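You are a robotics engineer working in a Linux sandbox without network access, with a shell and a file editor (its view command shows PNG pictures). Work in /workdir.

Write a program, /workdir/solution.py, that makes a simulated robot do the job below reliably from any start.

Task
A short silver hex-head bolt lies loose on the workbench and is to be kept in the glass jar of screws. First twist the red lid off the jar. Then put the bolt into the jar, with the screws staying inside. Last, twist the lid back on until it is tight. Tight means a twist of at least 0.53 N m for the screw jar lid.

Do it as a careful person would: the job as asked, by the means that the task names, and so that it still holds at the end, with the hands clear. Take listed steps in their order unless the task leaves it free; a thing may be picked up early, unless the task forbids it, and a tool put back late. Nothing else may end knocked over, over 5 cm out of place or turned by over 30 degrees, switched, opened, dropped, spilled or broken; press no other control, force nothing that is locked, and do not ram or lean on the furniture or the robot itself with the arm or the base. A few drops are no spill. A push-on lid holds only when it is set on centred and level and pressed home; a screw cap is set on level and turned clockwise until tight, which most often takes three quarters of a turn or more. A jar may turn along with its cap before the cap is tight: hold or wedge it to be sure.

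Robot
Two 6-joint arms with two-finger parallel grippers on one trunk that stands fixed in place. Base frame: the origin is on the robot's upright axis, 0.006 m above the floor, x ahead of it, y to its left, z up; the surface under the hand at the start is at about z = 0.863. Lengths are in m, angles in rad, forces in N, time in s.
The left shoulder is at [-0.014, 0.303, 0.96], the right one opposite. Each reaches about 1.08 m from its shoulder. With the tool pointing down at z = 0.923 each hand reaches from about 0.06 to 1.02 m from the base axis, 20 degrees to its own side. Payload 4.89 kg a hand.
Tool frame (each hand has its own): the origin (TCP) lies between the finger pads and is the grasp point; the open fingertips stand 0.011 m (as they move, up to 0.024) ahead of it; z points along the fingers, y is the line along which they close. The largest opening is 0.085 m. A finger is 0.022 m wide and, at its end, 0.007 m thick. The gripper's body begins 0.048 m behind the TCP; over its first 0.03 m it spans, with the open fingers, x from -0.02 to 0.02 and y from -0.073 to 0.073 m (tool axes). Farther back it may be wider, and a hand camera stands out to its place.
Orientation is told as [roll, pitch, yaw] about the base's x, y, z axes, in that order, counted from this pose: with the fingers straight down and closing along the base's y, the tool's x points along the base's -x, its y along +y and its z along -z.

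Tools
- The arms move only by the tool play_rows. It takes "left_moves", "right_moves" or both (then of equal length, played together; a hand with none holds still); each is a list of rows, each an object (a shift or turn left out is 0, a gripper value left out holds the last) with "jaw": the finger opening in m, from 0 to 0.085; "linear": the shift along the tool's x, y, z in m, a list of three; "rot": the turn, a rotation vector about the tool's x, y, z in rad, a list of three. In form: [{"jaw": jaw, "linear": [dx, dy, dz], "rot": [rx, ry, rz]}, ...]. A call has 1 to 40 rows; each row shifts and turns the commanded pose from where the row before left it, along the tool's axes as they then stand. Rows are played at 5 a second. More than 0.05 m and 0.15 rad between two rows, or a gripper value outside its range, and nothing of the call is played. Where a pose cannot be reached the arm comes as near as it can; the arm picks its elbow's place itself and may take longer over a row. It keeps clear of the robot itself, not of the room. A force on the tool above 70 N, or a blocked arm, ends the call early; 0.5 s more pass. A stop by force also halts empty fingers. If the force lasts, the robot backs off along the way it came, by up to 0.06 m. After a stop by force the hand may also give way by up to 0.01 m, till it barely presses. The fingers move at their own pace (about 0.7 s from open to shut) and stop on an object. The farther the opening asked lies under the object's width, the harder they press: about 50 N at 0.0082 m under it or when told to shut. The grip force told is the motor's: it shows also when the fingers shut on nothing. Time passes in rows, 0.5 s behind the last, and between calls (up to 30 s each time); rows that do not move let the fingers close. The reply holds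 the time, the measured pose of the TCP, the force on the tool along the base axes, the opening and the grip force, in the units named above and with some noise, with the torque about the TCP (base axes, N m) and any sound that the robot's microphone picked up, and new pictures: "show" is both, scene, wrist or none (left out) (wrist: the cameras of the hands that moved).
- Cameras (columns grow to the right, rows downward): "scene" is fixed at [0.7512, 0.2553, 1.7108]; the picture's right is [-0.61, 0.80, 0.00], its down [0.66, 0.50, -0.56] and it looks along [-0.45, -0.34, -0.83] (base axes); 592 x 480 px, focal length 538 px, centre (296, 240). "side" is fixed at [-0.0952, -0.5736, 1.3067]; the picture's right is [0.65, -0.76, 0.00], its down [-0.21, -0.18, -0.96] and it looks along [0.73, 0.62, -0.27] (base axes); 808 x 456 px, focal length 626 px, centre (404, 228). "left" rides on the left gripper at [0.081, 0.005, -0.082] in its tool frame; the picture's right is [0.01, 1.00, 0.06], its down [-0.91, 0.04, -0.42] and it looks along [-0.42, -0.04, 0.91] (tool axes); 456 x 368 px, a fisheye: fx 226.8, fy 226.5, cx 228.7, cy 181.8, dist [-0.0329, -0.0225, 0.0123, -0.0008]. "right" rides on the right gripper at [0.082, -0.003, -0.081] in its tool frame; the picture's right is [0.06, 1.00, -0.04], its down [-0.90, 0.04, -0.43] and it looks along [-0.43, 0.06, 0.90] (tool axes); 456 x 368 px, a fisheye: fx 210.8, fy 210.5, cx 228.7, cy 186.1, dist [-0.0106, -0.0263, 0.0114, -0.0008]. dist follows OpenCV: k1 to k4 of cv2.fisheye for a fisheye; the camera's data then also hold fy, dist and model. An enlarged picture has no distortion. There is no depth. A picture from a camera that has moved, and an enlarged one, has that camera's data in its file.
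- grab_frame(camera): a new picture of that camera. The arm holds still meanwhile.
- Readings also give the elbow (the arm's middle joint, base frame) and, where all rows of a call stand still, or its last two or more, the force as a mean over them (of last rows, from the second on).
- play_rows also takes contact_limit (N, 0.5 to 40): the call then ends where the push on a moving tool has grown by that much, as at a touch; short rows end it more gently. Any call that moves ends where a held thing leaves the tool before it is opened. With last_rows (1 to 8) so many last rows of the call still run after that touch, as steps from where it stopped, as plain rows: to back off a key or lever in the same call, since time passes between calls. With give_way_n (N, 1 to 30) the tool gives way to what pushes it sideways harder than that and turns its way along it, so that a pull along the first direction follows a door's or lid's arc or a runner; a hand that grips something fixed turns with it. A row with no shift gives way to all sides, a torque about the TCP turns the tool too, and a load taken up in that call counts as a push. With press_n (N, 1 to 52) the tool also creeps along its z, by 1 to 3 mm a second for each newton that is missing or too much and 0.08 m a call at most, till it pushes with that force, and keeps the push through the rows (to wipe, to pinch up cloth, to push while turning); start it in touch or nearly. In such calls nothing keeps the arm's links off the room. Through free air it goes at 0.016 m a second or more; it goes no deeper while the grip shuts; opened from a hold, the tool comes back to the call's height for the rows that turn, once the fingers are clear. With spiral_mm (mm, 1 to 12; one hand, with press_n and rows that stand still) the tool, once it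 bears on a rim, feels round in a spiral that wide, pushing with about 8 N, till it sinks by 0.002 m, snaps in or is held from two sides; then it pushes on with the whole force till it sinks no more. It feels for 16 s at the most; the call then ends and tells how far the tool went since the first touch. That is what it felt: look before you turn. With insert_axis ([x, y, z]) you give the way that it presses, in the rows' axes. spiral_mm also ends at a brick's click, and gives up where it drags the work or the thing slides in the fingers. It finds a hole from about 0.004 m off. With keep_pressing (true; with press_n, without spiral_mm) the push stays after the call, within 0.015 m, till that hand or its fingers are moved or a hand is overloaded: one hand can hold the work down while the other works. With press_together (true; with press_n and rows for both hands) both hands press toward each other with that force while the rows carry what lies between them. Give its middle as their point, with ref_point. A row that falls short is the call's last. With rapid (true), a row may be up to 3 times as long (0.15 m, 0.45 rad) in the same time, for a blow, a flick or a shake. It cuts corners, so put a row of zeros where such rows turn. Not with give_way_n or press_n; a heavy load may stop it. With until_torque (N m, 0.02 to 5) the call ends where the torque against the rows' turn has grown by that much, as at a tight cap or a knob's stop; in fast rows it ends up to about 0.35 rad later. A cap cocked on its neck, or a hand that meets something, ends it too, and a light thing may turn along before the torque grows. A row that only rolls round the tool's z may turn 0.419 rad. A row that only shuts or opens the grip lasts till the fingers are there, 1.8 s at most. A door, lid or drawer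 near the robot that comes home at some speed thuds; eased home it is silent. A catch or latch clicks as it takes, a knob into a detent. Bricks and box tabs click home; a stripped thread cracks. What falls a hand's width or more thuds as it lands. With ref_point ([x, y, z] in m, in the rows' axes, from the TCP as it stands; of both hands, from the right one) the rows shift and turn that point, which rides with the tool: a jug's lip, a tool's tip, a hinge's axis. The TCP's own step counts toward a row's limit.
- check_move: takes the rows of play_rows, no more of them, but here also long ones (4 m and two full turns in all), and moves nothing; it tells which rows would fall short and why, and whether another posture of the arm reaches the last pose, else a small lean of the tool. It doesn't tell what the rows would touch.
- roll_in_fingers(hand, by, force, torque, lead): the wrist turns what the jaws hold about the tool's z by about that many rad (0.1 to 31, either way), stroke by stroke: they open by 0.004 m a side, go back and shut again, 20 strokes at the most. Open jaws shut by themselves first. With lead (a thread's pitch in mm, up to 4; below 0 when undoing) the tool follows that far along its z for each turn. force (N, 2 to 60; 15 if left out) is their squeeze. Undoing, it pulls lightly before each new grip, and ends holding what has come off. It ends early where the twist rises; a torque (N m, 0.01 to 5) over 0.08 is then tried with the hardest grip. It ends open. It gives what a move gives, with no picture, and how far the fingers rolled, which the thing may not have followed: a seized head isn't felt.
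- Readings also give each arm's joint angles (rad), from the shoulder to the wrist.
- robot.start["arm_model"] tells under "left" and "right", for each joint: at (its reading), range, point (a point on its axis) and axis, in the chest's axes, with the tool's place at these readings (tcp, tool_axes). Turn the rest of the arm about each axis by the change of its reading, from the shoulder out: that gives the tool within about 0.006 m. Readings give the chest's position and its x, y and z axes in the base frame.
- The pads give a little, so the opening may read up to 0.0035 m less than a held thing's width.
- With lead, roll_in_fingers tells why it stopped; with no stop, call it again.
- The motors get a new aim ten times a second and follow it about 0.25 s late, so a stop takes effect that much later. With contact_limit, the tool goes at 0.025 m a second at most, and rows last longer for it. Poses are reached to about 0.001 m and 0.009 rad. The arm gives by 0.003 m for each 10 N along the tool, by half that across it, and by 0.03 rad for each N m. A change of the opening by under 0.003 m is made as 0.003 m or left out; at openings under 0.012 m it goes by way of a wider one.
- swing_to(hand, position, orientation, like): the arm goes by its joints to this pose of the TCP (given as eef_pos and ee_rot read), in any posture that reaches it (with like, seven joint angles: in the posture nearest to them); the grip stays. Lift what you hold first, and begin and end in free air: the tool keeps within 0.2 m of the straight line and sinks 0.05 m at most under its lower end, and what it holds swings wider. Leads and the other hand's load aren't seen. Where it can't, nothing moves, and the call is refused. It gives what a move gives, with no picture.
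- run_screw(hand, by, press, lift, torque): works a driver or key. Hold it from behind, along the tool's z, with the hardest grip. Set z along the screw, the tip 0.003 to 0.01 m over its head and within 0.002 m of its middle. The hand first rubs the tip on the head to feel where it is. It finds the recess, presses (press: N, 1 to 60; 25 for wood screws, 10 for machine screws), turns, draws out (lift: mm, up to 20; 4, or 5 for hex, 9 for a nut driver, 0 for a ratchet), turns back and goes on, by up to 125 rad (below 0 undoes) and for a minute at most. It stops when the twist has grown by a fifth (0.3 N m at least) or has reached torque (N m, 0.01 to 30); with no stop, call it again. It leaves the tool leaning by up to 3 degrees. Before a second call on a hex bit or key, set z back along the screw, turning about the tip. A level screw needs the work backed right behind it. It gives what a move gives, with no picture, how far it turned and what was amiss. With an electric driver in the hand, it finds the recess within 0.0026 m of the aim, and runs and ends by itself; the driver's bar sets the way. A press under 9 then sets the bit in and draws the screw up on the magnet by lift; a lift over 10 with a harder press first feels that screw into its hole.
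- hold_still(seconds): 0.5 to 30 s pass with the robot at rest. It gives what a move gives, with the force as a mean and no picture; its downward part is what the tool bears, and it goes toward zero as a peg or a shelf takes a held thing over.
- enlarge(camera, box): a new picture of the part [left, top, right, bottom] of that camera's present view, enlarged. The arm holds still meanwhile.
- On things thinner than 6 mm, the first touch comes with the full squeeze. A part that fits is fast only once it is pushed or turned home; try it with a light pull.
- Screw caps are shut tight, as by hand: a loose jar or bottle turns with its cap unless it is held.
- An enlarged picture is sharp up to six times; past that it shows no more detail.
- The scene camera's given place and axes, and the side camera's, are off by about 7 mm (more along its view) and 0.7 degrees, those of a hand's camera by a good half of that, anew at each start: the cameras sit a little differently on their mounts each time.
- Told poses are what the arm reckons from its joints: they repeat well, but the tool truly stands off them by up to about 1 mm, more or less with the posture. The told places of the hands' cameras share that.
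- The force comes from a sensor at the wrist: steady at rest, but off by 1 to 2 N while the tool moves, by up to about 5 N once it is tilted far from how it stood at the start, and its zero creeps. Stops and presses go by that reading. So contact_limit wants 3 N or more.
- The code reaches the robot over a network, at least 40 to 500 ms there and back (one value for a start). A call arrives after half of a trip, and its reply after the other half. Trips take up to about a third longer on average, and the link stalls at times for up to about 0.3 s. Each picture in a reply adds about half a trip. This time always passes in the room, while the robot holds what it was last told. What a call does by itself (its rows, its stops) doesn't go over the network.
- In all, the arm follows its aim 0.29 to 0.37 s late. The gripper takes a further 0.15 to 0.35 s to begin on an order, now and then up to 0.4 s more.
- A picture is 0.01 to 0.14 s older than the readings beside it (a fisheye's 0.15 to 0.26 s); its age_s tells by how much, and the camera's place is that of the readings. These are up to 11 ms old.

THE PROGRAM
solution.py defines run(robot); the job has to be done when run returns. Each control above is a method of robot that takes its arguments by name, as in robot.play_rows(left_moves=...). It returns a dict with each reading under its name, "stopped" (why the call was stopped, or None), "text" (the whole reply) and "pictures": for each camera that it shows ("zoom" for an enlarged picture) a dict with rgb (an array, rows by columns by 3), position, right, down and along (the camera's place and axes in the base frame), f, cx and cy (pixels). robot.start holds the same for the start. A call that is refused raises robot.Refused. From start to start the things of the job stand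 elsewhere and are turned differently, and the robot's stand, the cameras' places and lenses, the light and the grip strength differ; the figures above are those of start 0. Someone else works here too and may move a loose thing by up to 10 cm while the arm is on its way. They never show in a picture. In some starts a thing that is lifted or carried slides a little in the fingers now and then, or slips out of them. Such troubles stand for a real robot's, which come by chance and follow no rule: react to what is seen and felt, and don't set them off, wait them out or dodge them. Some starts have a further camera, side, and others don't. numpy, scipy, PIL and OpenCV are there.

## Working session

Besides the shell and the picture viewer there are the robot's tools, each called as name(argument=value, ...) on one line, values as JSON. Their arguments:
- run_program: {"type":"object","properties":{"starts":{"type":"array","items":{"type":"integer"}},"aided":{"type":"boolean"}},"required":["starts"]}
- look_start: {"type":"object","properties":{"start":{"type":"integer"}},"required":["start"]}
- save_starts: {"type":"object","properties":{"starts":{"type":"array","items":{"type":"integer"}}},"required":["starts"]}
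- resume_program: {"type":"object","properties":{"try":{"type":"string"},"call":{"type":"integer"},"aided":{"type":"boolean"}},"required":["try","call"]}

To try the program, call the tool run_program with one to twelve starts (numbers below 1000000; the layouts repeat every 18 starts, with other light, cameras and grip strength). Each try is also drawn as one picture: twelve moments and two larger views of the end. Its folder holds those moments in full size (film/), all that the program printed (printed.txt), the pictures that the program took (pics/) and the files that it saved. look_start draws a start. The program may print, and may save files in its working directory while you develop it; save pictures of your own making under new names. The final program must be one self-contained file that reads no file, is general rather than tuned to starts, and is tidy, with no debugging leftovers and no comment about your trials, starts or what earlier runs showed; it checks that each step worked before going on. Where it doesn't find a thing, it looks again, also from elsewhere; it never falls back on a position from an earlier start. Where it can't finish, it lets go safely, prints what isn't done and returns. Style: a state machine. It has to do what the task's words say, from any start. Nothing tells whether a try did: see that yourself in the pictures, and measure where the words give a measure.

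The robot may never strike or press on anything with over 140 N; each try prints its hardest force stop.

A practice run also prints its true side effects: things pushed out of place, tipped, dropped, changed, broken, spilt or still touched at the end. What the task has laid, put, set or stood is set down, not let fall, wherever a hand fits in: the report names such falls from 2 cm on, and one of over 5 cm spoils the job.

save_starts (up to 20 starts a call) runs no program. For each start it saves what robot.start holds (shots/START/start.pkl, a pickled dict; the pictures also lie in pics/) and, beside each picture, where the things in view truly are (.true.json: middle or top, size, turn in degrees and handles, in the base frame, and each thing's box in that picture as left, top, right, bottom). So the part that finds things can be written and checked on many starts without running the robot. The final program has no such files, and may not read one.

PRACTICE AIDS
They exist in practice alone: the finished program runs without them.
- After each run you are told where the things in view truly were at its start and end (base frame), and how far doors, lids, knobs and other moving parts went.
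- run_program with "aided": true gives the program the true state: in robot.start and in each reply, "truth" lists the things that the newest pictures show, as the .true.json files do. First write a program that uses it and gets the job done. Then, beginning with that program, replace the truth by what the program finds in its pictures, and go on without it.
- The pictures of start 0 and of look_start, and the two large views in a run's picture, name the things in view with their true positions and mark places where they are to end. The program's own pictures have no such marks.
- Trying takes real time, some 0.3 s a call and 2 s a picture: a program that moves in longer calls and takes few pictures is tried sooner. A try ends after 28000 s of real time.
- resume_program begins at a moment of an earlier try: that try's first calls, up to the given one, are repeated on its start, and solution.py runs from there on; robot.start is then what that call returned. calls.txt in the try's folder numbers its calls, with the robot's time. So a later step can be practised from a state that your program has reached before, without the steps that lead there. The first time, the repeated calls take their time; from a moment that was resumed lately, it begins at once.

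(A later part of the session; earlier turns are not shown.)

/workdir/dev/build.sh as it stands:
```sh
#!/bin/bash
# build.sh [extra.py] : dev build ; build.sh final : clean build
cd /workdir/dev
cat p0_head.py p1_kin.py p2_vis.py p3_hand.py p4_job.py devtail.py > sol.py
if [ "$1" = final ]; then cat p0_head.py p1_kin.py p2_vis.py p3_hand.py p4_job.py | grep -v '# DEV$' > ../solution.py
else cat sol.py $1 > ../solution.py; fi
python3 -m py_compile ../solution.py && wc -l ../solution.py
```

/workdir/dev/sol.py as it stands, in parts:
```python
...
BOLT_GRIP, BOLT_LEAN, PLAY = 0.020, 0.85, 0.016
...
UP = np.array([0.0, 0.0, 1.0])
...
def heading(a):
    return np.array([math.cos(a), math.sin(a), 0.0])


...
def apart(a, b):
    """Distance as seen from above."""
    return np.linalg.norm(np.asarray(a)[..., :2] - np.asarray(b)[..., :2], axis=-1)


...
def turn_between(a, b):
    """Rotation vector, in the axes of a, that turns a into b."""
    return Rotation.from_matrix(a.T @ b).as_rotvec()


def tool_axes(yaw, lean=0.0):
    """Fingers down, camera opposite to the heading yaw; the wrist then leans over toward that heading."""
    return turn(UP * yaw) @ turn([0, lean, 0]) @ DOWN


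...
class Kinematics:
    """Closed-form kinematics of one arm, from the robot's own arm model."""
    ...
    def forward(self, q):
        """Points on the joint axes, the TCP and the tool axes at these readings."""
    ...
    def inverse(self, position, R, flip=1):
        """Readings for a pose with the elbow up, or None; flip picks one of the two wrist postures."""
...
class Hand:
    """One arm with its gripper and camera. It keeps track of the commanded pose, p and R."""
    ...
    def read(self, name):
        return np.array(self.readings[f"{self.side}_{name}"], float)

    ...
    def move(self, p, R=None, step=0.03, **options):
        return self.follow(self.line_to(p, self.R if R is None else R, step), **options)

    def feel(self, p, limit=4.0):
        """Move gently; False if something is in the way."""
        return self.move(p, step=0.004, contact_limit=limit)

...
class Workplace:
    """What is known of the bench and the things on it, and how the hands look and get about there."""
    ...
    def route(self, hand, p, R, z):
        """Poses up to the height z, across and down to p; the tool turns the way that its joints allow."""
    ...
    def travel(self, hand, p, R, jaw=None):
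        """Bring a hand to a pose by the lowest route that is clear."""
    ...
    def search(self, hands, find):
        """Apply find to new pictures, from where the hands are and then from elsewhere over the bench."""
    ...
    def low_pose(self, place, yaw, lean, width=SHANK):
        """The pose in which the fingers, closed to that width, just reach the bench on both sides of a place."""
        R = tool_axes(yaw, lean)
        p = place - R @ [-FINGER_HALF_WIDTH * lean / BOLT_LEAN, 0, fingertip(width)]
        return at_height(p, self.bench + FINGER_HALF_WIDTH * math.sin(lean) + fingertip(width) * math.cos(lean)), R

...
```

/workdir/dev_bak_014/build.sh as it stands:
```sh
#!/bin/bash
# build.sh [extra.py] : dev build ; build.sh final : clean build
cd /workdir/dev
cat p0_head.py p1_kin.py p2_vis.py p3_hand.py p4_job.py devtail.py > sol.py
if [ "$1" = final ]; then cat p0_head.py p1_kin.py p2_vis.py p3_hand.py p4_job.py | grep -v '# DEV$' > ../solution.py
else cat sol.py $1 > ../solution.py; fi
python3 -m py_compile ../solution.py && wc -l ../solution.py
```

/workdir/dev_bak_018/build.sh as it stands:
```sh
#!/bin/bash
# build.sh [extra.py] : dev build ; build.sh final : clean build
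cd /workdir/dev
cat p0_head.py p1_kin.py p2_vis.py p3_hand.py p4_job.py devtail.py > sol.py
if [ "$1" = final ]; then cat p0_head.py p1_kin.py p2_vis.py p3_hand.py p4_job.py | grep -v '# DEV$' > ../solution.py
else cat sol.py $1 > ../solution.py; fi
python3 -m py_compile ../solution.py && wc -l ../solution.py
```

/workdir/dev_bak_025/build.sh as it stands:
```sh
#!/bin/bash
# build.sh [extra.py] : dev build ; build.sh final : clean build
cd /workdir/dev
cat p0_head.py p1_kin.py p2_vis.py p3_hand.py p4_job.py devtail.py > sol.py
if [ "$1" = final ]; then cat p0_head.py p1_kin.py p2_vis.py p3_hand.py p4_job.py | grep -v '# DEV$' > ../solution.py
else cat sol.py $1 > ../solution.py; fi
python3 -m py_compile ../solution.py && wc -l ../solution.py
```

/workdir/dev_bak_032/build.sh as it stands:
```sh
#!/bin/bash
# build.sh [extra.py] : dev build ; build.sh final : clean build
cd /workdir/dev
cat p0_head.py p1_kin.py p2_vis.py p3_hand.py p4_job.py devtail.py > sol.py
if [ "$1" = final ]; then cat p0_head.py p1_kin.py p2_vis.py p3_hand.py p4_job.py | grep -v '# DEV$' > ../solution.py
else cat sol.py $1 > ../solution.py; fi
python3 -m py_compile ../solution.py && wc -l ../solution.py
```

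```bash
cd /workdir && ./lg 34 1017 v | sed -n '/STATE locate_bolt/,$p' | cut -c1-215 | head -120
```

```text
STATE locate_bolt  #51 t=122.2 J[.595,-.142,.91]y152t0 bolt[.415,.299,.869]y176t0  lid[.488,-.047,.869]y-71t0
  .52 127.4 l n16 [.3932,.3745,.9856] q6 1.468 w.0766 g.1 f[.0,-.6,.7] tz-.01 J[.595,-.142,.91]y152t0 bolt[.415,.299,.869]y176t0  lid[.488,-.047,.869]y-71t0
  .53 128.9 l n3 [.393,.3745,.9865] q6 1.47 w.0766 g.0 f[.1,-.4,.4] tz-.01 J[.595,-.142,.91]y152t0 bolt[.415,.299,.869]y176t0  lid[.488,-.047,.869]y-71t0
boltfit .8805 .0000 .6522 .0401
measured fit_bolt [.4163 .2998 .8662 3.0611]
STATE relay_bolt  #55 t=128.9 J[.595,-.142,.91]y152t0 bolt[.415,.299,.869]y176t0  lid[.488,-.047,.869]y-71t0
  .56 132.5 l n3 [.393,.3745,.9865] q6 1.47 w.0261 g.0 f[.2,-.5,.4] tz-.01 J[.595,-.142,.91]y152t0 bolt[.415,.299,.869]y176t0  lid[.488,-.047,.869]y-71t0
  .57 136.7 l n16 [.4131,.3005,.9361] q6 -.117 w.0261 g.1 f[.3,.2,.4] tz.01 J[.595,-.142,.91]y152t0 bolt[.415,.299,.869]y176t0  lid[.488,-.047,.869]y-71t0
  .58 138.3 l n3 [.4123,.2998,.935] q6 -.124 w.0261 g.0 f[.3,-.1,.5] tz.01 J[.595,-.142,.91]y152t0 bolt[.415,.299,.869]y176t0  lid[.488,-.047,.869]y-71t0
  .59 141.0 l n9 [.4122,.3005,.8995] q6 -.126 w.0261 g.0 f[.0,-.3,.6] tz.02 J[.595,-.142,.91]y152t0 bolt[.415,.299,.869]y176t0  lid[.488,-.047,.869]y-71t0
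  .60 144.3 l n17 [.4121,.3,.8849] q6 -.124 w.0261 g.1 f[.1,.0,.3] tz.0 TOUCH12 J[.595,-.142,.91]y152t0 bolt[.415,.299,.869]y176t0  lid[.488,-.047,.869]y-71t0
pinch [ .      .     -.0003] .0100 -1.0000
  .61 145.4 l n1 [.4122,.2997,.8861] q6 -.124 w.0261 g.1 f[.1,.0,.6] tz.0 J[.595,-.142,.91]y152t0 bolt[.415,.299,.869]y176t0  lid[.488,-.047,.869]y-71t0
  .62 147.7 l n3 [.4122,.2997,.886] q6 -.124 w.0099 g88.7 f[.0,-.1,.5] tz.0 J[.595,-.142,.91]y152t0 bolt[.415,.3,.869]y175t0  lid[.488,-.047,.869]y-71t0
  .63 149.2 l n3 [.4105,.3042,.9112] q6 -.136 w.0099 g88.9 f[.1,.0,-.5] tz-.01 J[.595,-.142,.91]y152t0 bolt[.413,.304,.894]y175t0  lid[.488,-.047,.869]y-71t0
  .64 151.9 l n8 [.4842,.2868,.9104] q6 .26 w.0099 g88.7 f[.1,-.8,.1] tz.02 J[.595,-.142,.91]y152t0 bolt[.487,.288,.894]y-165t1  lid[.488,-.047,.869]y-71t0
  .65 156.4 l n24 [.4847,.2868,.8862] q6 .26 w.0099 g88.8 f[.4,-.1,.2] tz-.01 TOUCH18 J[.595,-.142,.91]y152t0 bolt[.487,.288,.869]y-165t1  lid[.488,-.047,.869]y-71t0
  .66 158.5 l n3 [.4847,.2868,.8862] q6 .26 w.0264 g.4 f[.6,-.1,.4] tz-.02 J[.595,-.142,.91]y152t0 bolt[.487,.288,.869]y-165t0  lid[.488,-.047,.869]y-71t0
  .67 160.0 l n3 [.4841,.2869,.9261] q6 .26 w.0264 g.1 f[.2,-.2,.5] tz-.01 J[.595,-.142,.91]y152t0 bolt[.487,.288,.869]y-165t0  lid[.488,-.047,.869]y-71t0
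STATE locate_bolt  #67 t=160.0 J[.595,-.142,.91]y152t0 bolt[.487,.288,.869]y-165t0  lid[.488,-.047,.869]y-71t0
  .68 166.2 l n26 [.4105,.2685,.9856] q6 -2.922 w.0264 g.0 f[-.2,.0,.2] tz-.01 J[.595,-.142,.91]y152t0 bolt[.487,.288,.869]y-165t0  lid[.488,-.047,.869]y-71t0
boltfit .8846 .0000 .6383 .0348
measured fit_bolt [ .488   .2879  .8662 -2.8838]
STATE take_bolt  #70 t=166.2 J[.595,-.142,.91]y152t0 bolt[.487,.288,.869]y-165t0  lid[.488,-.047,.869]y-71t0
  .71 170.4 l n9 [.4659,.2819,.935] q6 -2.827 w.0264 g.1 f[1.0,-2.1,.3] tz.22 J[.595,-.142,.91]y152t0 bolt[.487,.288,.869]y-165t0  lid[.488,-.047,.869]y-71t0
  .72 173.1 l n9 [.4661,.2825,.9] q6 -2.827 w.0264 g.1 f[1.0,-2.3,.1] tz.24 J[.595,-.142,.91]y152t0 bolt[.487,.288,.869]y-165t0  lid[.488,-.047,.869]y-71t0
  .73 176.6 l n17 [.4661,.2824,.8851] q6 -2.827 w.0264 g.1 f[.9,-2.5,.4] tz.23 TOUCH13 J[.595,-.142,.91]y152t0 bolt[.487,.288,.869]y-165t0  lid[.488,-.047,.869]y-71t0
pinch [ .      .     -.0001] .0100 -.6600
  .74 177.7 l n1 [.4662,.2824,.8864] q6 -2.827 w.0264 g.0 f[.6,-2.3,.0] tz.22 J[.595,-.142,.91]y152t0 bolt[.487,.288,.869]y-165t0  lid[.488,-.047,.869]y-71t0
  .75 180.1 l n3 [.4662,.2824,.8865] q6 -2.827 w.0099 g88.6 f[1.0,-2.4,.6] tz.23 J[.595,-.142,.91]y152t0 bolt[.487,.288,.869]y-166t0  lid[.488,-.047,.869]y-71t0
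  .76 181.6 l n3 [.4651,.2864,.9113] q6 -2.838 w.0099 g59.2 f[1.1,-2.5,-.8] tz.26 J[.595,-.142,.91]y152t0 bolt[.485,.291,.882]y-166t31  lid[.488,-.047,.869]y-71t0
STATE insert_bolt  #76 t=181.6 J[.595,-.142,.91]y152t0 bolt[.485,.291,.882]y-166t31  lid[.488,-.047,.869]y-71t0
  .77 183.1 l n3 [.4656,.2862,.9414] q6 -2.838 w.0099 g88.7 f[1.6,-2.1,-.6] tz.22 J[.595,-.142,.91]y152t0 bolt[.485,.291,.912]y-166t31  lid[.488,-.047,.869]y-71t0
  .78 186.9 l n21 [.5573,-.0196,1.0126] q6 -2.831 w.0 g62.2 f[.6,-.7,-.1] tz.02 stopped in row 14 (left hand): the held thing left the tool; the commanded pose is now the measured one J[.595,-.142,.91]y152t0 bolt[.5
  !EXTRA #78 {} stopped in row 14 (left hand): the held thing left the tool; the commanded pose is now the measured one
STATE recover  #78 t=186.9 J[.595,-.142,.91]y152t0 bolt[.522,.036,.869]y162t0  lid[.488,-.047,.869]y-71t0
  .79 189.8 l n10 [.5571,-.0197,1.0727] q6 -2.831 w.0 g62.7 f[.4,-1.0,.2] tz.01 J[.595,-.142,.91]y152t0 bolt[.522,.036,.869]y162t0  lid[.488,-.047,.869]y-71t0
  .80 191.9 l n3 [.5571,-.0197,1.0728] q6 -2.831 w.0261 g.3 f[.2,-.8,-.1] tz.01 J[.595,-.142,.91]y152t0 bolt[.522,.036,.869]y162t0  lid[.488,-.047,.869]y-71t0
STATE look_into_jar  #82 t=191.9 J[.595,-.142,.91]y152t0 bolt[.522,.036,.869]y162t0  lid[.488,-.047,.869]y-71t0
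  .83 200.8 l n33 [.6416,-.0771,1.0655] q6 1.405 w.0261 g.1 f[.1,-.3,.1] tz-.01 J[.595,-.142,.91]y152t0 bolt[.522,.036,.869]y162t0  lid[.488,-.047,.869]y-71t0
measured fit_circle [ .5948 -.1426  .9462]
added .1321
STATE locate_bolt  #85 t=200.8 J[.595,-.142,.91]y152t0 bolt[.522,.036,.869]y162t0  lid[.488,-.047,.869]y-71t0
  .86 208.8 l n30 [.4801,-.0375,.9845] q6 -2.354 w.0261 g.1 f[.7,-.3,.5] tz.01 J[.595,-.142,.91]y152t0 bolt[.522,.036,.869]y162t0  lid[.488,-.047,.869]y-71t0
  .87 210.3 l n3 [.4796,-.0382,.9867] q6 -2.356 w.0261 g.1 f[.2,-.6,.0] tz.0 J[.595,-.142,.91]y152t0 bolt[.522,.036,.869]y162t0  lid[.488,-.047,.869]y-71t0
boltfit .4532 1.0000 .3956 .0243
measured fit_bolt None
STATE seek_bolt  #89 t=210.3 J[.595,-.142,.91]y152t0 bolt[.522,.036,.869]y162t0  lid[.488,-.047,.869]y-71t0
boltfit .8979 .0000 .5810 .0432
STATE locate_bolt  #92 t=210.3 J[.595,-.142,.91]y152t0 bolt[.522,.036,.869]y162t0  lid[.488,-.047,.869]y-71t0
  .93 216.6 l n6 [.4449,.0581,.986] q6 -2.993 w.0261 g.0 f[.2,-.6,.3] tz.0 J[.595,-.142,.91]y152t0 bolt[.522,.036,.869]y162t0  lid[.488,-.047,.869]y-71t0
boltfit .8832 .0000 .7548 .0383
measured fit_bolt [.5234 .0357 .8662 2.8141]
STATE take_bolt  #95 t=216.6 J[.595,-.142,.91]y152t0 bolt[.522,.036,.869]y162t0  lid[.488,-.047,.869]y-71t0
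  .96 220.9 l n9 [.5014,.0428,.9351] q6 -2.997 w.0261 g.0 f[1.4,-2.9,-.5] tz.22 J[.595,-.142,.91]y152t0 bolt[.522,.036,.869]y162t0  lid[.488,-.047,.869]y-71t0
  .97 223.6 l n9 [.5019,.0424,.9001] q6 -2.995 w.0261 g.1 f[1.6,-2.8,.1] tz.2 J[.595,-.142,.91]y152t0 bolt[.522,.036,.869]y162t0  lid[.488,-.047,.869]y-71t0
  .98 227.1 l n17 [.5015,.0422,.8853] q6 -2.995 w.0261 g.2 f[1.4,-2.9,.6] tz.22 TOUCH13 J[.595,-.142,.91]y152t0 bolt[.522,.036,.869]y162t0  lid[.488,-.047,.869]y-71t0
pinch [. . .] .0100 -.6600
  .99 228.2 l n1 [.5013,.0424,.8862] q6 -2.995 w.0261 g.1 f[1.3,-3.1,-.3] tz.26 J[.595,-.142,.91]y152t0 bolt[.522,.036,.869]y162t0  lid[.488,-.047,.869]y-71t0
  .100 230.3 l n3 [.5013,.0424,.8863] q6 -2.995 w.0099 g88.6 f[1.2,-2.9,-.4] tz.24 J[.595,-.142,.91]y152t0 bolt[.522,.035,.869]y162t0  lid[.488,-.047,.869]y-71t0
  .101 231.8 l n3 [.4998,.0456,.9112] q6 -2.998 w.0099 g58.9 f[1.9,-2.8,-1.1] tz.16 J[.595,-.142,.91]y152t0 bolt[.52,.039,.881]y161t30  lid[.488,-.047,.869]y-71t0
STATE insert_bolt  #101 t=231.8 J[.595,-.142,.91]y152t0 bolt[.52,.039,.881]y161t30  lid[.488,-.047,.869]y-71t0
  .102 233.3 l n3 [.5001,.0467,.9413] q6 -3.0 w.0099 g88.9 f[1.9,-2.6,-.9] tz.18 J[.595,-.142,.91]y152t0 bolt[.52,.04,.911]y161t30  lid[.488,-.047,.869]y-71t0
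  .103 237.2 l n14 [.5949,-.1425,1.0415] q6 -2.892 w.0099 g88.3 f[.3,-.4,-.1] tz-.01 J[.595,-.142,.91]y152t0 bolt[.586,-.139,1.005]y156t81  lid[.488,-.047,.869]y-71t0
  .106 239.3 l n1 [.5894,-.1404,1.0315] q6 -2.89 w.0099 g88.7 f[.2,-.3,.2] tz.0 J[.595,-.142,.91]y152t0 bolt[.581,-.137,.995]y156t81  lid[.488,-.047,.869]y-71t0
  .107 242.4 l n11 [.5896,-.1406,.9883] q6 -2.89 w.0099 g88.4 f[.0,-.2,.8] tz.01 J[.595,-.142,.91]y152t0 bolt[.581,-.137,.952]y156t81  lid[.488,-.047,.869]y-71t0
  .108 244.2 l n4 [.5931,-.1425,.9744] q6 -2.89 w.0099 g88.7 f[-.1,-.2,.0] tz.01 J[.595,-.142,.91]y152t0 bolt[.585,-.139,.938]y156t81  lid[.488,-.047,.869]y-71t0
  .109 248.5 l n17 [.5928,-.1425,.9487] q6 -2.89 w.0099 g88.6 f[.1,-.5,.3] tz.0 J[.595,-.142,.91]y152t0 bolt[.584,-.139,.913]y156t81  lid[.488,-.047,.869]y-71t0
  .110 249.8 l n2 [.5999,-.145,.9491] q6 -2.894 w.0099 g88.5 f[-.1,.0,.3] tz-.01 J[.595,-.142,.91]y152t0 bolt[.591,-.142,.913]y156t81  lid[.488,-.047,.869]y-71t0
release .0880
  .111 251.7 l n3 [.5996,-.1448,.949] q6 -2.894 w.0139 g.0 f[-1.3,1.9,.4] tz.0 J[.595,-.143,.91]y152t0 bolt[.582,-.141,.905]y167t60  lid[.488,-.047,.869]y-71t0
  .112 255.0 l n12 [.5994,-.1451,.9945] q6 -2.894 w.0145 g.0 f[-.2,-.2,.4] tz-.02 J[.595,-.143,.91]y152t0 bolt[.582,-.14,.905]y167t60  lid[.488,-.047,.869]y-71t0
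  .113 256.4 l n2 [.5998,-.1442,1.0415] q6 -2.894 w.0145 g.1 f[.0,-.3,.4] tz-.02 J[.595,-.142,.91]y152t0 bolt[.582,-.14,.905]y167t60  lid[.488,-.047,.869]y-71t0
STATE look_into_jar  #113 t=256.4 J[.595,-.142,.91]y152t0 bolt[.582,-.14,.905]y167t60  lid[.488,-.047,.869]y-71t0
  .114 264.2 l n34 [.6416,-.0781,1.0672] q6 1.4 w.0145 g.1 f[.2,-.3,.3] tz.0 J[.595,-.142,.91]y152t0 bolt[.582,-.14,.905]y166t60  lid[.488,-.047,.869]y-71t0
  .115 265.7 l n3 [.6414,-.0768,1.066] q6 1.398 w.0145 g.0 f[.1,-.4,.4] tz.0 J[.595,-.142,.91]y152t0 bolt[.582,-.14,.905]y166t60  lid[.488,-.047,.869]y-71t0
measured fit_circle [ .5948 -.1426  .9462]
added 1.0038
STATE take_lid  #117 t=265.7 J[.595,-.142,.91]y152t0 bolt[.582,-.14,.905]y166t60  lid[.488,-.047,.869]y-71t0
  .118 269.0 l n6 [.5316,.0088,.9954] q6 1.368 w.0145 g.1 f[.3,-.3,.5] tz.0 J[.595,-.142,.91]y152t0 bolt[.582,-.14,.905]y166t60  lid[.488,-.047,.869]y-71t0
  .119 270.5 l n3 [.5325,.0094,.9966] q6 1.379 w.0145 g.0 f[.0,-.5,.6] tz-.01 J[.595,-.142,.91]y152t0 bolt[.582,-.14,.905]y166t60  lid[.488,-.047,.869]y-71t0
measured fit_circle [ .4876 -.0478  .8762]
  .122 275.5 l n15 [.4882,-.0475,.9247] q6 -.25 w.0756 g.1 f[-.1,-.5,.2] tz.0 J[.595,-.142,.91]y152t0 bolt[.582,-.14,.905]y166t60  lid[.488,-.047,.869]y-71t0
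  .123 277.1 l n3 [.4882,-.0474,.9247] q6 -.262 w.0756 g.0 f[.2,-.3,.0] tz.01 J[.595,-.142,.91]y152t0 bolt[.582,-.14,.905]y166t60  lid[.488,-.047,.869]y-71t0
  .124 280.2 l n11 [.4881,-.0475,.8857] q6 -.262 w.0756 g.0 f[.1,-.6,.9] tz.01 J[.595,-.142,.91]y153t0 bolt[.582,-.14,.905]y166t60  lid[.488,-.047,.869]y-71t0
  .125 282.5 l n3 [.4882,-.0474,.8861] q6 -.262 w.0604 g76.6 f[.2,-.7,.9] tz.02 J[.595,-.142,.91]y153t0 bolt[.582,-.14,.905]y166t60  lid[.488,-.047,.869]y-72t0
inhand [ .0007 -.0009  .0097  .0013] .8021
  .128 285.1 l n3 [.4853,-.0447,.9109] q6 -.262 w.0604 g76.3 f[.2,-.5,-.5] tz.0 J[.595,-.142,.91]y153t0 bolt[.582,-.14,.905]y166t60  lid[.485,-.044,.894]y-80t0
STATE look_into_jar  #128 t=285.1 J[.595,-.142,.91]y153t0 bolt[.582,-.14,.905]y166t60  lid[.485,-.044,.894]y-80t0
  .129 289.5 l n17 [.6409,-.0776,1.0652] q6 1.408 w.0604 g76.0 f[.2,-.2,-.1] tz-.01 J[.595,-.142,.91]y153t0 bolt[.582,-.14,.904]y165t60  lid[.641,-.078,1.048]y21t1
  .130 291.1 l n3 [.6421,-.0776,1.0663] q6 1.41 w.0604 g76.1 f[-.2,-.2,.2] tz-.02 J[.595,-.142,.91]y153t0 bolt[.582,-.14,.904]y164t60  lid[.642,-.078,1.049]y21t0
measured fit_circle [ .5948 -.1427  .9462]
added 1.0233
STATE seat_lid  #132 t=291.1 J[.595,-.142,.91]y153t0 bolt[.582,-.14,.904]y164t60  lid[.642,-.078,1.049]y21t0
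  .133 295.3 l n11 [.5941,-.1434,1.0131] q6 2.724 w.0604 g75.6 f[-.3,-.4,.5] tz-.01 J[.595,-.142,.91]y153t0 bolt[.582,-.14,.904]y163t60  lid[.594,-.144,.996]y90t1
  .134 296.8 l n3 [.5948,-.1428,1.013] q6 2.735 w.0604 g76.3 f[-.2,-.6,.2] tz.0 J[.595,-.142,.91]y153t0 bolt[.582,-.14,.904]y163t60  lid[.595,-.143,.996]y90t0
inhand [ .0005 -.0012  .0096 -.0029] .8743
slid [-.0002 -.0002 -.0001 -.0042]
  .137 299.5 l n3 [.5947,-.1425,.9972] q6 2.735 w.0604 g76.0 f[-.1,-.5,.4] tz-.01 J[.595,-.142,.91]y153t0 bolt[.582,-.14,.904]y163t60  lid[.595,-.143,.98]y91t0
  .138 304.2 l n21 [.5945,-.1422,.9733] q6 2.735 w.0601 g72.0 f[.7,-1.0,-.1] tz.01 TOUCH19 J[.595,-.142,.91]y153t0 bolt[.582,-.139,.904]y159t60  lid[.595,-.142,.958]y94t0
seat .0013
  .139 306.1 l n3 [.5954,-.1432,.9735] q6 2.735 w.0769 g.1 f[.5,-.4,.1] tz.0 J[.595,-.143,.91]y153t0 bolt[.582,-.139,.904]y158t60  lid[.595,-.143,.958]y94t0
  .140 307.7 l n3 [.5947,-.1426,.9744] q6 2.735 w.0769 g.1 f[.1,-.7,.1] tz.0 J[.595,-.143,.91]y153t0 bolt[.582,-.139,.904]y158t60  lid[.595,-.143,.958]y94t0
STATE tighten  #140 t=307.7 J[.595,-.143,.91]y153t0 bolt[.582,-.139,.904]y158t60  lid[.595,-.143,.958]y94t0
  .141 310.0 l n3 [.5947,-.1426,.9747] q6 2.733 w.0601 g79.6 f[.2,-.7,.1] tz-.01 J[.595,-.143,.91]y153t0 bolt[.582,-.139,.904]y158t60  lid[.595,-.143,.958]y94t0
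  .142 311.1 l n1 [.5948,-.1426,.9746] q6 2.733 w.0601 g79.1 f[-.1,-.8,2.2] tz-.01 J[.595,-.143,.91]y153t0 bolt[.582,-.139,.904]y158t60  lid[.595,-.143,.958]y94t0
  .143 320.0 l n40 [.5949,-.1426,.9739] q6 1.532 w.0601 g79.4 f[.6,.1,.6] tz.02 J[.595,-.142,.91]y153t0 bolt[.582,-.138,.904]y156t60  lid[.595,-.143,.957]y25t0
  .144 329.8 l n40 [.5953,-.1426,.9732] q6 .335 w.0601 g79.4 f[-.1,-.8,.6] tz.01 J[.595,-.142,.91]y153t0 bolt[.582,-.138,.904]y156t60  lid[.595,-.142,.957]y-44t0
  .145 339.5 l n40 [.5956,-.1426,.9731] q6 -.864 w.0601 g79.0 f[-1.6,-2.0,-1.6] tz.03 J[.596,-.142,.911]y153t0 bolt[.583,-.138,.905]y156t61  lid[.595,-.142,.957]y-112t0
  .146 347.8 l n40 [.5953,-.1426,.9726] q6 -1.763 w.0601 g79.4 f[-1.1,.0,.0] tz-.15 stopped in row 31 (left hand): the torque grew by the amount asked; the commanded pose is now the measured one J[.596,-.142,.911]y1
  .147 350.2 l n3 [.5952,-.1425,.9722] q6 -1.768 w.0601 g79.5 f[-.5,.3,.7] tz.05 J[.596,-.142,.91]y153t0 bolt[.582,-.138,.904]y156t61  lid[.595,-.142,.956]y-164t0
  .148 352.6 l n3 [.5953,-.1425,.9719] q6 -1.78 w.0601 g79.5 f[-.2,.1,2.5] tz.22 J[.596,-.142,.91]y152t0 bolt[.582,-.138,.904]y155t61  lid[.595,-.142,.955]y-165t0
  .149 354.1 l n3 [.5953,-.1425,.9719] q6 -1.794 w.0601 g79.0 f[-.3,.0,3.1] tz.22 J[.596,-.142,.91]y152t0 bolt[.582,-.138,.904]y155t62  lid[.595,-.142,.955]y-166t0
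  .150 355.6 l n3 [.5953,-.1426,.972] q6 -1.81 w.0601 g79.6 f[.4,-.1,3.1] tz.23 J[.596,-.142,.91]y152t0 bolt[.582,-.138,.904]y155t62  lid[.595,-.142,.955]y-167t0
  .151 357.1 l n3 [.5954,-.1425,.972] q6 -1.824 w.0601 g79.7 f[.2,.1,2.9] tz.25 J[.596,-.142,.91]y152t0 bolt[.582,-.138,.904]y155t62  lid[.595,-.142,.955]y-167t0
  .152 358.6 l n3 [.5954,-.1425,.972] q6 -1.838 w.0601 g79.8 f[.0,-.1,2.9] tz.26 J[.596,-.142,.91]y152t0 bolt[.582,-.138,.904]y155t62  lid[.596,-.142,.955]y-168t0
  .153 360.2 l n3 [.5954,-.1425,.9719] q6 -1.857 w.0601 g79.8 f[-.4,-.2,3.4] tz.27 J[.596,-.142,.91]y152t0 bolt[.582,-.138,.904]y155t62  lid[.595,-.142,.955]y-169t0
  .154 361.8 l n3 [.5954,-.1425,.9719] q6 -1.869 w.0601 g79.7 f[-.2,-.4,3.0] tz.29 J[.596,-.142,.91]y152t0 bolt[.582,-.138,.904]y155t62  lid[.596,-.142,.955]y-170t0
  .155 363.3 l n3 [.5953,-.1426,.9719] q6 -1.887 w.0601 g79.9 f[-.1,-.3,3.3] tz.3 J[.596,-.142,.91]y152t0 bolt[.582,-.138,.904]y155t62  lid[.595,-.142,.955]y-171t0
  .156 364.9 l n3 [.5953,-.1426,.9719] q6 -1.899 w.0601 g79.8 f[-.1,-.2,2.7] tz.3 J[.596,-.142,.91]y152t0 bolt[.582,-.138,.904]y155t62  lid[.595,-.142,.955]y-172t0
```

```bash
cd /workdir/dev && cat e5.py | head -40; cat > e7.py <<'E'

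def run(robot):
    import pickle
    r = dict(robot.start); print([k for k in r if k not in ('text',)])
    s0 = pickle.load(open('/workdir/shots/9/start.pkl','rb'))
    for k in ('arm_model','chest position','chest axes'): r.setdefault(k, s0[k])
    r['pictures'] = dict(robot.grab_frame(camera='left')['pictures'])
    h = Hand(robot, r, 'left')
    w = Workplace.__new__(Workplace); w.bench = 0.8612
    b = np.array([0.468, 0.223, 0.866, math.radians(162)])
    p, R = w.low_pose(b[:3] + 0.012 * heading(b[3]), b[3], BOLT_LEAN)
    print('goal', p)
    h.move(p + UP * 0.08, R, settle=2); print(h.readings['text'][:900])
    h.move(p + UP * 0.05, R, settle=2); print(h.read('eef_pos'), h.readings['stopped'])
    print(robot.check_move(left_moves=[{'linear': (h.R.T @ (-UP * 0.01)).tolist()}] * 6)['text'])
    print(h.feel(p + UP * 0.015), h.readings['text'][:900])
E
./build.sh e7.py
```

```text
_ARM = {'left': {'at': [0.66165, 0.07854, 0.0, 1.32191, 1.39975, 1.57097, 0.66183], 'range': [[-2.96706, 2.96706], [-1.65806, 1.95477], [0.0, 0.0], [0.03491, 2.86234], [-1.15192, 4.76475], [-2.96706, 2.96706], [-3.05433, 3.05433]], 'point': [[0.06, 0.42, 0.0], [-0.0248, 0.3111, 0.0], [-0.0248, 0.3111, 0.0], [0.082, 0.394, 0.4237], [0.3869, 0.1566, 0.4901], [0.3088, 0.0564, 0.4901], [0.3877, -0.005, 0.39]], 'axis': [[0.0, 0.0, -1.0], [0.6144, 0.789, 0.0], [0.0, 0.0, 0.0], [0.6144, 0.789, 0.0], [-0.6144, -0.789, 0.0], [0.789, -0.6144, -0.0007], [0.0004, -0.0006, 1.0]], 'slides': [False, False, False, False, False, False, False], 'tcp': [0.3876, -0.0049, 0.248], 'tool_axes': [[-1.0, -0.0003, 0.0004], [-0.0003, 1.0, 0.0006], [-0.0004, 0.0006, -1.0]]}, 'right': {'at': [-0.20106, -0.26389, 0.0, 1.43606, 1.17426, 1.57202, -0.20106], 'range': [[-2.96706, 2.96706], [-1.65806, 1.95477], [0.0, 0.0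], [0.03491, 2.86234], [-1.15192, 4.76475], [-2.96706, 2.96706], [-3.05433, 3.05433]], 'point': [[0.06, -0.42, 0.0], [0.0876, -0.2848, 0.0], [0.0876, -0.2848, 0.0], [-0.0472, -0.391, 0.4103], [0.3068, -0.4632, 0.5625], [0.3321, -0.3387, 0.5625], [0.4303, -0.3589, 0.4627]], 'axis': [[0.0, 0.0, 1.0], [0.1997, 0.9799, 0.0], [0.0, 0.0, 0.0], [0.1997, 0.9799, 0.0], [-0.1997, -0.9799, 0.0], [-0.9799, 0.1997, -0.0022], [0.0019, -0.0017, -1.0]], 'slides': [False, False, False, False, False, False, False], 'tcp': [0.4306, -0.3591, 0.3206], 'tool_axes': [[-1.0, 0.0, -0.0019], [0.0, 1.0, -0.0017], [0.0019, -0.0017, -1.0]]}}
class dev_job(Job):
    def __init__(self, robot):
        pics = {s: robot.grab_frame(camera=s)['pictures'][s] for s in ('left', 'right')}
        robot.start = {'arm_model': _ARM, **robot.start, 'pictures': pics}
        super().__init__(robot)
        self.bench, self.bearing, self.holder_at_jar, self.holder.flip = 0.8621, -0.35, True, -1
        self.jar = at_height(self.holder.p + 0.002 * heading(self.bearing), self.bench)
    def run(self):
        self.withdraw_holder()
1588 ../solution.py
```

resume_program(try="033_start1017", call=94, aided=true)

```text
start 1017: the program ran to its end; ended at 210 s after 5 calls; force stops 0; side effects: screw jar is still touched; picture: runs/035_start1017/film.png
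truly, at the start (base frame, m): screw jar middle [0.595, -0.142, 0.91], turned 152.0 degrees; short hex bolt middle [0.415, 0.299, 0.869], turned 176.0 degrees; screw jar lid middle [0.595, -0.142, 0.955], turned 152.0 degrees; steel nail middle [0.694, 0.382, 0.924], slid to 0.0 (shut 0.0, open 0.021); cork sanding block middle [0.703, -0.265, 0.877], turned 16.0 degrees; cordless screwdriver bit middle [0.833, -0.323, 1.026], turned to -0.0 degrees (shut 0.0, open 360.0); copper nail middle [0.686, 0.452, 0.924], slid to 0.0 (shut 0.0, open 0.021); pine block middle [0.732, -0.162, 0.881], turned 1.0 degrees; nailing block middle [0.69, 0.417, 0.886], turned 96.0 degrees; beech block middle [0.713, 0.017, 0.881], turned 10.0 degrees; joiner mallet middle [0.847, 0.123, 0.889], turned -179.0 degrees; oak block middle [0.711, -0.07, 0.881], turned 9.0 degrees; cross-pein hammer middle [0.839, 0.267, 0.873], turned -171.0 degrees
truly, at the end (base frame, m): screw jar middle [0.595, -0.142, 0.91], turned 152.0 degrees; short hex bolt middle [0.468, 0.223, 0.869], turned 162.0 degrees; oak block middle [0.711, -0.07, 0.881], turned 9.0 degrees; pine block middle [0.732, -0.162, 0.881], turned 1.0 degrees; screw jar lid middle [0.488, -0.047, 0.869], turned -68.0 degrees; cork sanding block middle [0.703, -0.265, 0.877], turned 16.0 degrees; beech block middle [0.713, 0.017, 0.881], turned 10.0 degrees; steel nail middle [0.694, 0.382, 0.924], slid to 0.0 (shut 0.0, open 0.021); nailing block middle [0.69, 0.417, 0.886], turned 96.0 degrees; joiner bench bit drawer middle [0.629, 0.046, 0.675], slid to 0.0 (shut 0.0, open 0.336); cordless screwdriver bit middle [0.833, -0.323, 1.026], turned to -0.0 degrees (shut 0.0, open 360.0); copper nail middle [0.686, 0.452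, 0.924], slid to 0.0 (shut 0.0, open 0.021); joiner mallet middle [0.847, 0.123, 0.889], turned -179.0 degrees; cross-pein hammer middle [0.839, 0.267, 0.873], turned -171.0 degrees; joiner bench fixings drawer middle [0.677, -0.401, 0.675], slid to 0.0 (shut 0.0, open 0.336); wooden smoothing plane middle [0.784, -0.458, 0.916], turned 101.0 degrees
truly, parts that move: steel nail slides from 0 (shut) to 21 (open) mm: 0 at the start, 0 to 0 on the way, 0 at the end; cordless screwdriver bit turns from 0 (shut) to 360 (open) degrees: -0 at the start, -0 to -0 on the way, -0 at the end; copper nail slides from 0 (shut) to 21 (open) mm: 0 at the start, 0 to 0 on the way, 0 at the end; cordless screwdriver trigger slides from 0 (shut) to 8 (open) mm: -0 at the start, -0 to -0 on the way, -0 at the end; joiner bench bit drawer slides from 0 (shut) to 336 (open) mm: 0 at the start, 0 to 0 on the way, 0 at the end; joiner bench fixings drawer slides from 0 (shut) to 336 (open) mm: 0 at the start, 0 to 0 on the way, 0 at the end
['stopped', 'clock', 'left_eef_pos', 'left_ee_rot', 'left_force', 'left_ft_torque', 'left_gripper_width', 'left_grasp_force', 'left_joint angles', 'left_elbow', 'right_eef_pos', 'right_ee_rot', 'right_force', 'right_ft_torque', 'right_gripper_width', 'right_grasp_force', 'right_joint angles', 'right_elbow', 'chest position', 'chest axes', '2.50 times; it has an f, cx and cy of its own', 'truth', 'pictures', 'arm_model']
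goal [0.4463 0.23   0.8853]
clock: 205.9
left_eef_pos: [0.4451, 0.23, 0.9659]
left_ee_rot: [0.003, 0.85, 2.824]
left_force: [1.8, -2.6, -0.9]
left_mean force: [1.72, -2.74, -0.13]
left_ft_torque: [0.2, 0.07, 0.17]
left_gripper_width: 0.0261
left_grasp_force: 0.1
left_joint angles: [-0.007, -0.176, 0.0, 2.728, 3.374, 1.326, 2.923]
left_elbow: [-0.0139, 0.4121, 1.378]
right_eef_pos: [0.5937, -0.1423, 0.9212]
right_ee_rot: [-0.071, 1.524, -2.813]
right_force: [-2.7, -1.8, 3.9]
right_mean force: [-2.41, -1.78, 4.04]
right_ft_torque: [-0.14, 0.46, -0.04]
right_gripper_width: 0.0703
right_grasp_force: 88.9
right_joint angles: [0.154, 0.314, 0.0, 2.265, 0.96, -1.325, -0.009]
right_elbow: [0.1891, -0.393, 1.364]
left joints allow a turn about the tool's z of: [5.934, 0.0]
chest position: [0.0, 0.0001, 0.96]
chest axes: [[1.0, 0.0, 0.0], [0.0, 1.0, 0.0], [0.0, 0.0, 1.0]]
[0.4452 0.2304 0.936 ] None
left hand would fall short: row 3, 4, 5, 6 (row 3: the arm would meet the robot's body; short by 0.006 m and 0.0 rad; another posture of the arm reaches the last pose)
True clock: 210.2
left_eef_pos: [0.4455, 0.2298, 0.9098]
left_ee_rot: [0.002, 0.848, 2.824]
left_force: [1.6, -3.1, -0.5]
left_ft_torque: [0.26, 0.09, 0.23]
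left_gripper_width: 0.0261
left_grasp_force: 0.1
left_joint angles: [-0.005, 0.15, 0.0, 2.784, 3.756, 1.328, 2.923]
left_elbow: [0.1239, 0.4129, 1.3798]
left hand out of reach, approached as far as the arm can: row 8 (row 8: the arm would meet the robot's body; short by 0.004 m and 0.0 rad)
right_eef_pos: [0.5937, -0.1424, 0.9212]
right_ee_rot: [-0.074, 1.524, -2.815]
right_force: [-3.0, -1.5, 3.5]
right_ft_torque: [-0.16, 0.52, -0.12]
right_gripper_width: 0.0703
right_grasp_force: 89.2
right_joint angles: [0.154, 0.314, 0.0, 2.265, 0.962, -1.325, -0.009]
right_elbow: [0.1891, -0.393, 1.364]
left joints allow a turn about the tool's z of: [5.934, 0.0]
chest position: [0.0, 0.0001, 0.96]
chest axes: [[1.0, 0.0, 0.0], [0.0, 1.0, 0.0], [0.0,
```

```bash
cd /workdir/dev && cat > e8.py <<'E'

def run(robot):
    import pickle
    w = Workplace(robot); rng = np.random.default_rng(0); out = []
    for h in w.hands:
        w.travel(h, np.array([0.42, h.outward * 0.40, w.bench + 0.33]), tool_axes(0.0))
    first = True
    for h in w.hands:
        k = h.kinematics; n = 0
        while n < 170:
            place = np.array([rng.uniform(0.28, 0.62), h.outward * rng.uniform(-0.12, 0.55), w.bench])
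            p, R = w.low_pose(place, rng.uniform(-math.pi, math.pi), rng.choice([0, 0.3, 0.6, 0.85, 0.85]))
            q = k.inverse(p, R)
            if q is None or abs(math.sin(q[5])) < 0.35: continue
            pts = k.forward(q)[0]
            if q[3] < 2.5 and pts[4:, 0].min() > 0.2 and rng.random() < 0.9: continue
            poses = w.route(h, p + UP * 0.12, R, w.bench + 0.33)
            if not poses or any(k.inverse(*x) is None for x in poses): continue
            poses = poses[(len(poses) - 1) % 2::2] + [(p + UP * z, R) for z in np.arange(0.11, -0.005, -0.01)]
            part = [(h.p, h.R)] + poses
            rows = [{"linear": (A.T @ (p1 - p0)).tolist(), "rot": turn_between(A, B).tolist()} for (p0, A), (p1, B) in zip(part, part[1:])]
            r = robot.check_move(**{f"{h.side}_moves": rows}); n += 1
            if first: print({a: b for a, b in r.items() if a != 'truth'}); first = False
            out.append((h.side, poses, [k.inverse(*x) for x in poses], r['text']))
    pickle.dump((out, {a: robot.start[a] for a in ('arm_model', 'chest position', 'chest axes')}), open('probe.pkl', 'wb'))
E
./build.sh e8.py
```

```text
1597 ../solution.py
```

run_program(starts=[2], aided=true)

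```text
start 2: the program ran to its end; ended at 109 s after 342 calls; force stops 0; side effects: none; picture: runs/036_start2/film.png
truly, at the start (base frame, m): screw jar middle [0.501, 0.032, 0.92], turned 70.0 degrees; short hex bolt middle [0.677, 0.156, 0.88], turned 160.0 degrees; screw jar lid middle [0.501, 0.032, 0.965], turned 70.0 degrees
truly, at the end (base frame, m): screw jar middle [0.501, 0.032, 0.92], turned 70.0 degrees; short hex bolt middle [0.677, 0.156, 0.88], turned 160.0 degrees; bench brush middle [0.528, 0.654, 0.895], turned 31.0 degrees; screw jar lid middle [0.501, 0.032, 0.965], turned 70.0 degrees
{'stopped': None, 'text': 'every row is in reach', 'every row is in reach': '', 'pictures': {}}
```

```bash
cd /workdir/dev && cat > t16.py <<'E'
import pickle,re,sys
from sol import *
out,st=pickle.load(open(sys.argv[1],'rb'))
K={s:Kinematics(st['arm_model'][s],np.array(st['chest position']),st['chest axes']) for s in('left','right')}
print(Counter(re.sub(r'[-\d.,]+ ?','',t)[:110] for *_,t in out))
ok=[];bad=[]
for s,poses,Q,t in out:
    m=re.search(r'\(row (\d+):',t); n=int(m[1])-1 if m else len(Q)
    ok+=[(s,q) for q in Q[max(n-3,0):n] if q is not None]
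    if m and Q[n] is not None: bad.append((s,Q[n],n-len(Q),re.search(r'\(row \d+: ([^;]*)',t)[1]))
def f(s,q):
    P,p,R=K[s].forward(q); sg=np.array([1,1 if s=='left' else -1,1])
    return f'{s[0]} q{np.round(q[[0,1,3,4,5,6]],2)} w1{np.round(P[4]*sg,2)} w2{np.round(P[5]*sg,2)} d{apart(P[4:],P[0]).round(3)} tz{R[2,2]:.2f}'
np.set_printoptions(linewidth=250)
for s,q,n,t in sorted(bad,key=lambda b:b[1][3])[:40]: print(f(s,q),n,t[-14:])
print('ok')
for s,q in sorted(ok,key=lambda b:-b[1][3])[:60:6]: print(f(s,q))
E
python3 t16.py ../runs/036_start2/probe.pkl
```

```text
Counter({'every row is in reach': 311, "left hand would fall short: row (row : the arm would meet the robot's body; short by m and rad; no clear postu": 14, "right hand would fall short: row (row : the arm would meet the robot's body; short by m and rad; no clear post": 14, "right hand would fall short: row (row : the arm would meet the robot's body; short by m and rad; another postu": 1})
l q[-0.95 -0.94  2.05  0.86  1.02  1.13] w1[0.07 0.42 1.39] w2[0.17 0.35 1.39] d[0.011 0.134 0.205] tz-0.83 -15 e robot's body
r q[-0.7  -0.89  2.16  1.02  0.75  1.24] w1[0.1  0.44 1.34] w2[0.18 0.34 1.34] d[0.043 0.14  0.241] tz-0.66 -15 e robot's body
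r q[-1.34 -1.08  2.24  0.88  1.04  1.04] w1[0.06 0.4  1.32] w2[0.19 0.38 1.32] d[0.015 0.135 0.194] tz-0.83 -14 e robot's body
l q[-1.27 -0.44  2.38  1.17  1.18  0.37] w1[0.12 0.59 1.2 ] w2[0.24 0.56 1.2 ] d[0.185 0.228 0.258] tz-0.66 -9 e robot's body
l q[-1.41 -0.75  2.4   0.9   1.13  0.43] w1[0.08 0.52 1.24] w2[0.21 0.5  1.24] d[0.102 0.168 0.21 ] tz-0.66 -13 e robot's body
r q[-1.39 -0.58  2.41  1.31  1.27  0.48] w1[0.09 0.56 1.21] w2[0.22 0.54 1.21] d[0.147 0.199 0.248] tz-0.83 -8 e robot's body
l q[-1.18 -0.79  2.42  0.91  1.07  0.51] w1[0.1  0.5  1.24] w2[0.22 0.45 1.24] d[0.089 0.161 0.211] tz-0.66 -13 e robot's body
r q[-1.84 -0.81  2.42  0.89  1.07  0.5 ] w1[0.04 0.5  1.24] w2[0.17 0.54 1.24] d[0.083 0.158 0.208] tz-0.66 -13 e robot's body
r q[-1.62 -1.02  2.44  0.67  1.14  0.42] w1[0.07 0.45 1.24] w2[0.19 0.45 1.24] d[0.027 0.137 0.18 ] tz-0.66 -13 e robot's body
l q[-1.2  -0.9   2.45  0.89  0.98  0.62] w1[0.09 0.47 1.23] w2[0.21 0.43 1.23] d[0.058 0.146 0.208] tz-0.66 -13 e robot's body
r q[-0.94 -0.63  2.45  1.15  1.01  0.58] w1[0.14 0.52 1.2 ] w2[0.24 0.44 1.2 ] d[0.13  0.187 0.242] tz-0.66 -10 e robot's body
r q[-1.64 -0.83  2.76  1.54  0.79  1.04] w1[0.06 0.47 1.11] w2[0.19 0.48 1.11] d[0.055 0.145 0.237] tz-0.66 -3 e robot's body
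l q[-0.36 -0.16  2.78  3.42  1.26  2.85] w1[0.18 0.46 1.04] w2[0.23 0.34 1.04] d[0.129 0.186 0.313] tz-0.66 -7 e robot's body
l q[-0.12 -0.5   2.78  2.76  1.19  2.52] w1[0.15 0.42 1.08] w2[0.17 0.3  1.08] d[0.095 0.164 0.283] tz-0.83 -4 e robot's body
l q[-0.19 -0.01  2.78  3.57  1.25  2.85] w1[0.2  0.44 1.02] w2[0.22 0.32 1.02] d[0.138 0.192 0.321] tz-0.66 -5 e robot's body
r q[ 0.14 -0.26  2.78  3.3   1.95 -2.78] w1[0.18 0.4  1.05] w2[0.16 0.27 1.05] d[0.119 0.179 0.273] tz-0.66 -8 e robot's body
l q[-0.48 -0.25  2.78  3.35  1.86 -2.87] w1[0.17 0.47 1.05] w2[0.23 0.36 1.05] d[0.119 0.179 0.278] tz-0.66 -8 e robot's body
l q[ 0.2  -0.02  2.79  3.57  1.25  2.85] w1[0.19 0.39 1.02] w2[0.17 0.26 1.02] d[0.135 0.19  0.319] tz-0.66 -5 e robot's body
l q[ 0.01 -0.08  2.79  3.16  2.32 -2.19] w1[0.19 0.41 1.03] w2[0.19 0.28 1.03] d[0.131 0.187 0.261] tz-0.66 -3 e robot's body
l q[ 0.31 -0.62  2.79  2.56  2.04 -2.32] w1[0.13 0.39 1.09] w2[0.09 0.27 1.09] d[0.077 0.154 0.222] tz-0.83 -4 e robot's body
r q[ 0.06 -0.01  2.79  3.22  0.82  2.18] w1[0.19 0.4  1.02] w2[0.19 0.28 1.02] d[0.135 0.19  0.327] tz-0.66 -2 e robot's body
r q[ 0.1  -0.58  2.79  2.54  2.08 -2.18] w1[0.14 0.4  1.08] w2[0.13 0.28 1.08] d[0.082 0.157 0.222] tz-0.83 -3 e robot's body
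r q[ 0.14 -0.17  2.79  3.45  1.34  2.93] w1[0.18 0.4  1.04] w2[0.16 0.27 1.04] d[0.124 0.182 0.306] tz-0.66 -7 e robot's body
l q[-0.86 -0.24  2.79  3.04  1.21  2.56] w1[0.14 0.5  1.05] w2[0.24 0.42 1.05] d[0.117 0.178 0.301] tz-0.83 -1 e robot's body
r q[-1.2  -0.46  2.79  2.25  0.72  1.46] w1[0.1  0.51 1.07] w2[0.22 0.46 1.07] d[0.095 0.164 0.282] tz-0.66 -2 e robot's body
l q[ 0.44 -0.2   2.79  3.38  1.95 -2.78] w1[0.17 0.36 1.04] w2[0.11 0.25 1.04] d[0.12  0.18  0.274] tz-0.66 -7 e robot's body
r q[ 0.21 -0.22  2.79  3.09  1.25  2.64] w1[0.17 0.39 1.04] w2[0.15 0.26 1.04] d[0.118 0.178 0.301] tz-0.83 -1 e robot's body
r q[ 0.31 -0.29  2.8   2.82  2.38 -1.99] w1[0.16 0.38 1.05] w2[0.12 0.26 1.05] d[0.112 0.174 0.236] tz-0.66 -4 e robot's body
r q[ 0.01 -0.28  2.8   2.73  0.74  1.86] w1[0.17 0.41 1.05] w2[0.17 0.28 1.05] d[0.112 0.174 0.305] tz-0.66 -3 e robot's body
ok
l q[ 0.7   0.28  2.79  3.9   1.75 -2.98] w1[0.17 0.32 0.98] w2[0.08 0.22 0.98] d[0.145 0.197 0.307] tz-0.66
l q[ 0.44 -0.25  2.78  3.31  1.95 -2.78] w1[0.17 0.36 1.05] w2[0.11 0.25 1.05] d[0.12  0.18  0.274] tz-0.66
l q[ 0.2  -0.08  2.78  3.5   1.25  2.85] w1[0.19 0.39 1.03] w2[0.17 0.26 1.03] d[0.135 0.19  0.319] tz-0.66
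l q[-0.62 -0.37  2.77  2.66  1.03  2.06] w1[0.15 0.48 1.07] w2[0.23 0.38 1.07] d[0.111 0.174 0.296] tz-0.83
r q[ 0.06 -0.13  2.77  3.08  0.82  2.18] w1[0.19 0.4  1.04] w2[0.19 0.28 1.04] d[0.135 0.19  0.327] tz-0.66
r q[ 0.21 -0.33  2.76  2.95  1.25  2.64] w1[0.17 0.39 1.06] w2[0.15 0.26 1.06] d[0.118 0.178 0.301] tz-0.83
l q[ 0.01 -0.2   2.76  3.02  2.32 -2.19] w1[0.19 0.41 1.05] w2[0.19 0.28 1.05] d[0.131 0.187 0.261] tz-0.66
r q[-0.94 -0.31  2.76  2.75  1.05  2.14] w1[0.14 0.51 1.06] w2[0.24 0.44 1.06] d[0.122 0.181 0.305] tz-0.83
r q[-0.17 -0.11  2.75  2.98  0.78  2.03] w1[0.2  0.44 1.04] w2[0.22 0.31 1.04] d[0.142 0.195 0.331] tz-0.66
l q[ 0.01 -0.25  2.75  2.95  2.32 -2.19] w1[0.19 0.41 1.06] w2[0.19 0.28 1.06] d[0.131 0.187 0.261] tz-0.66
```

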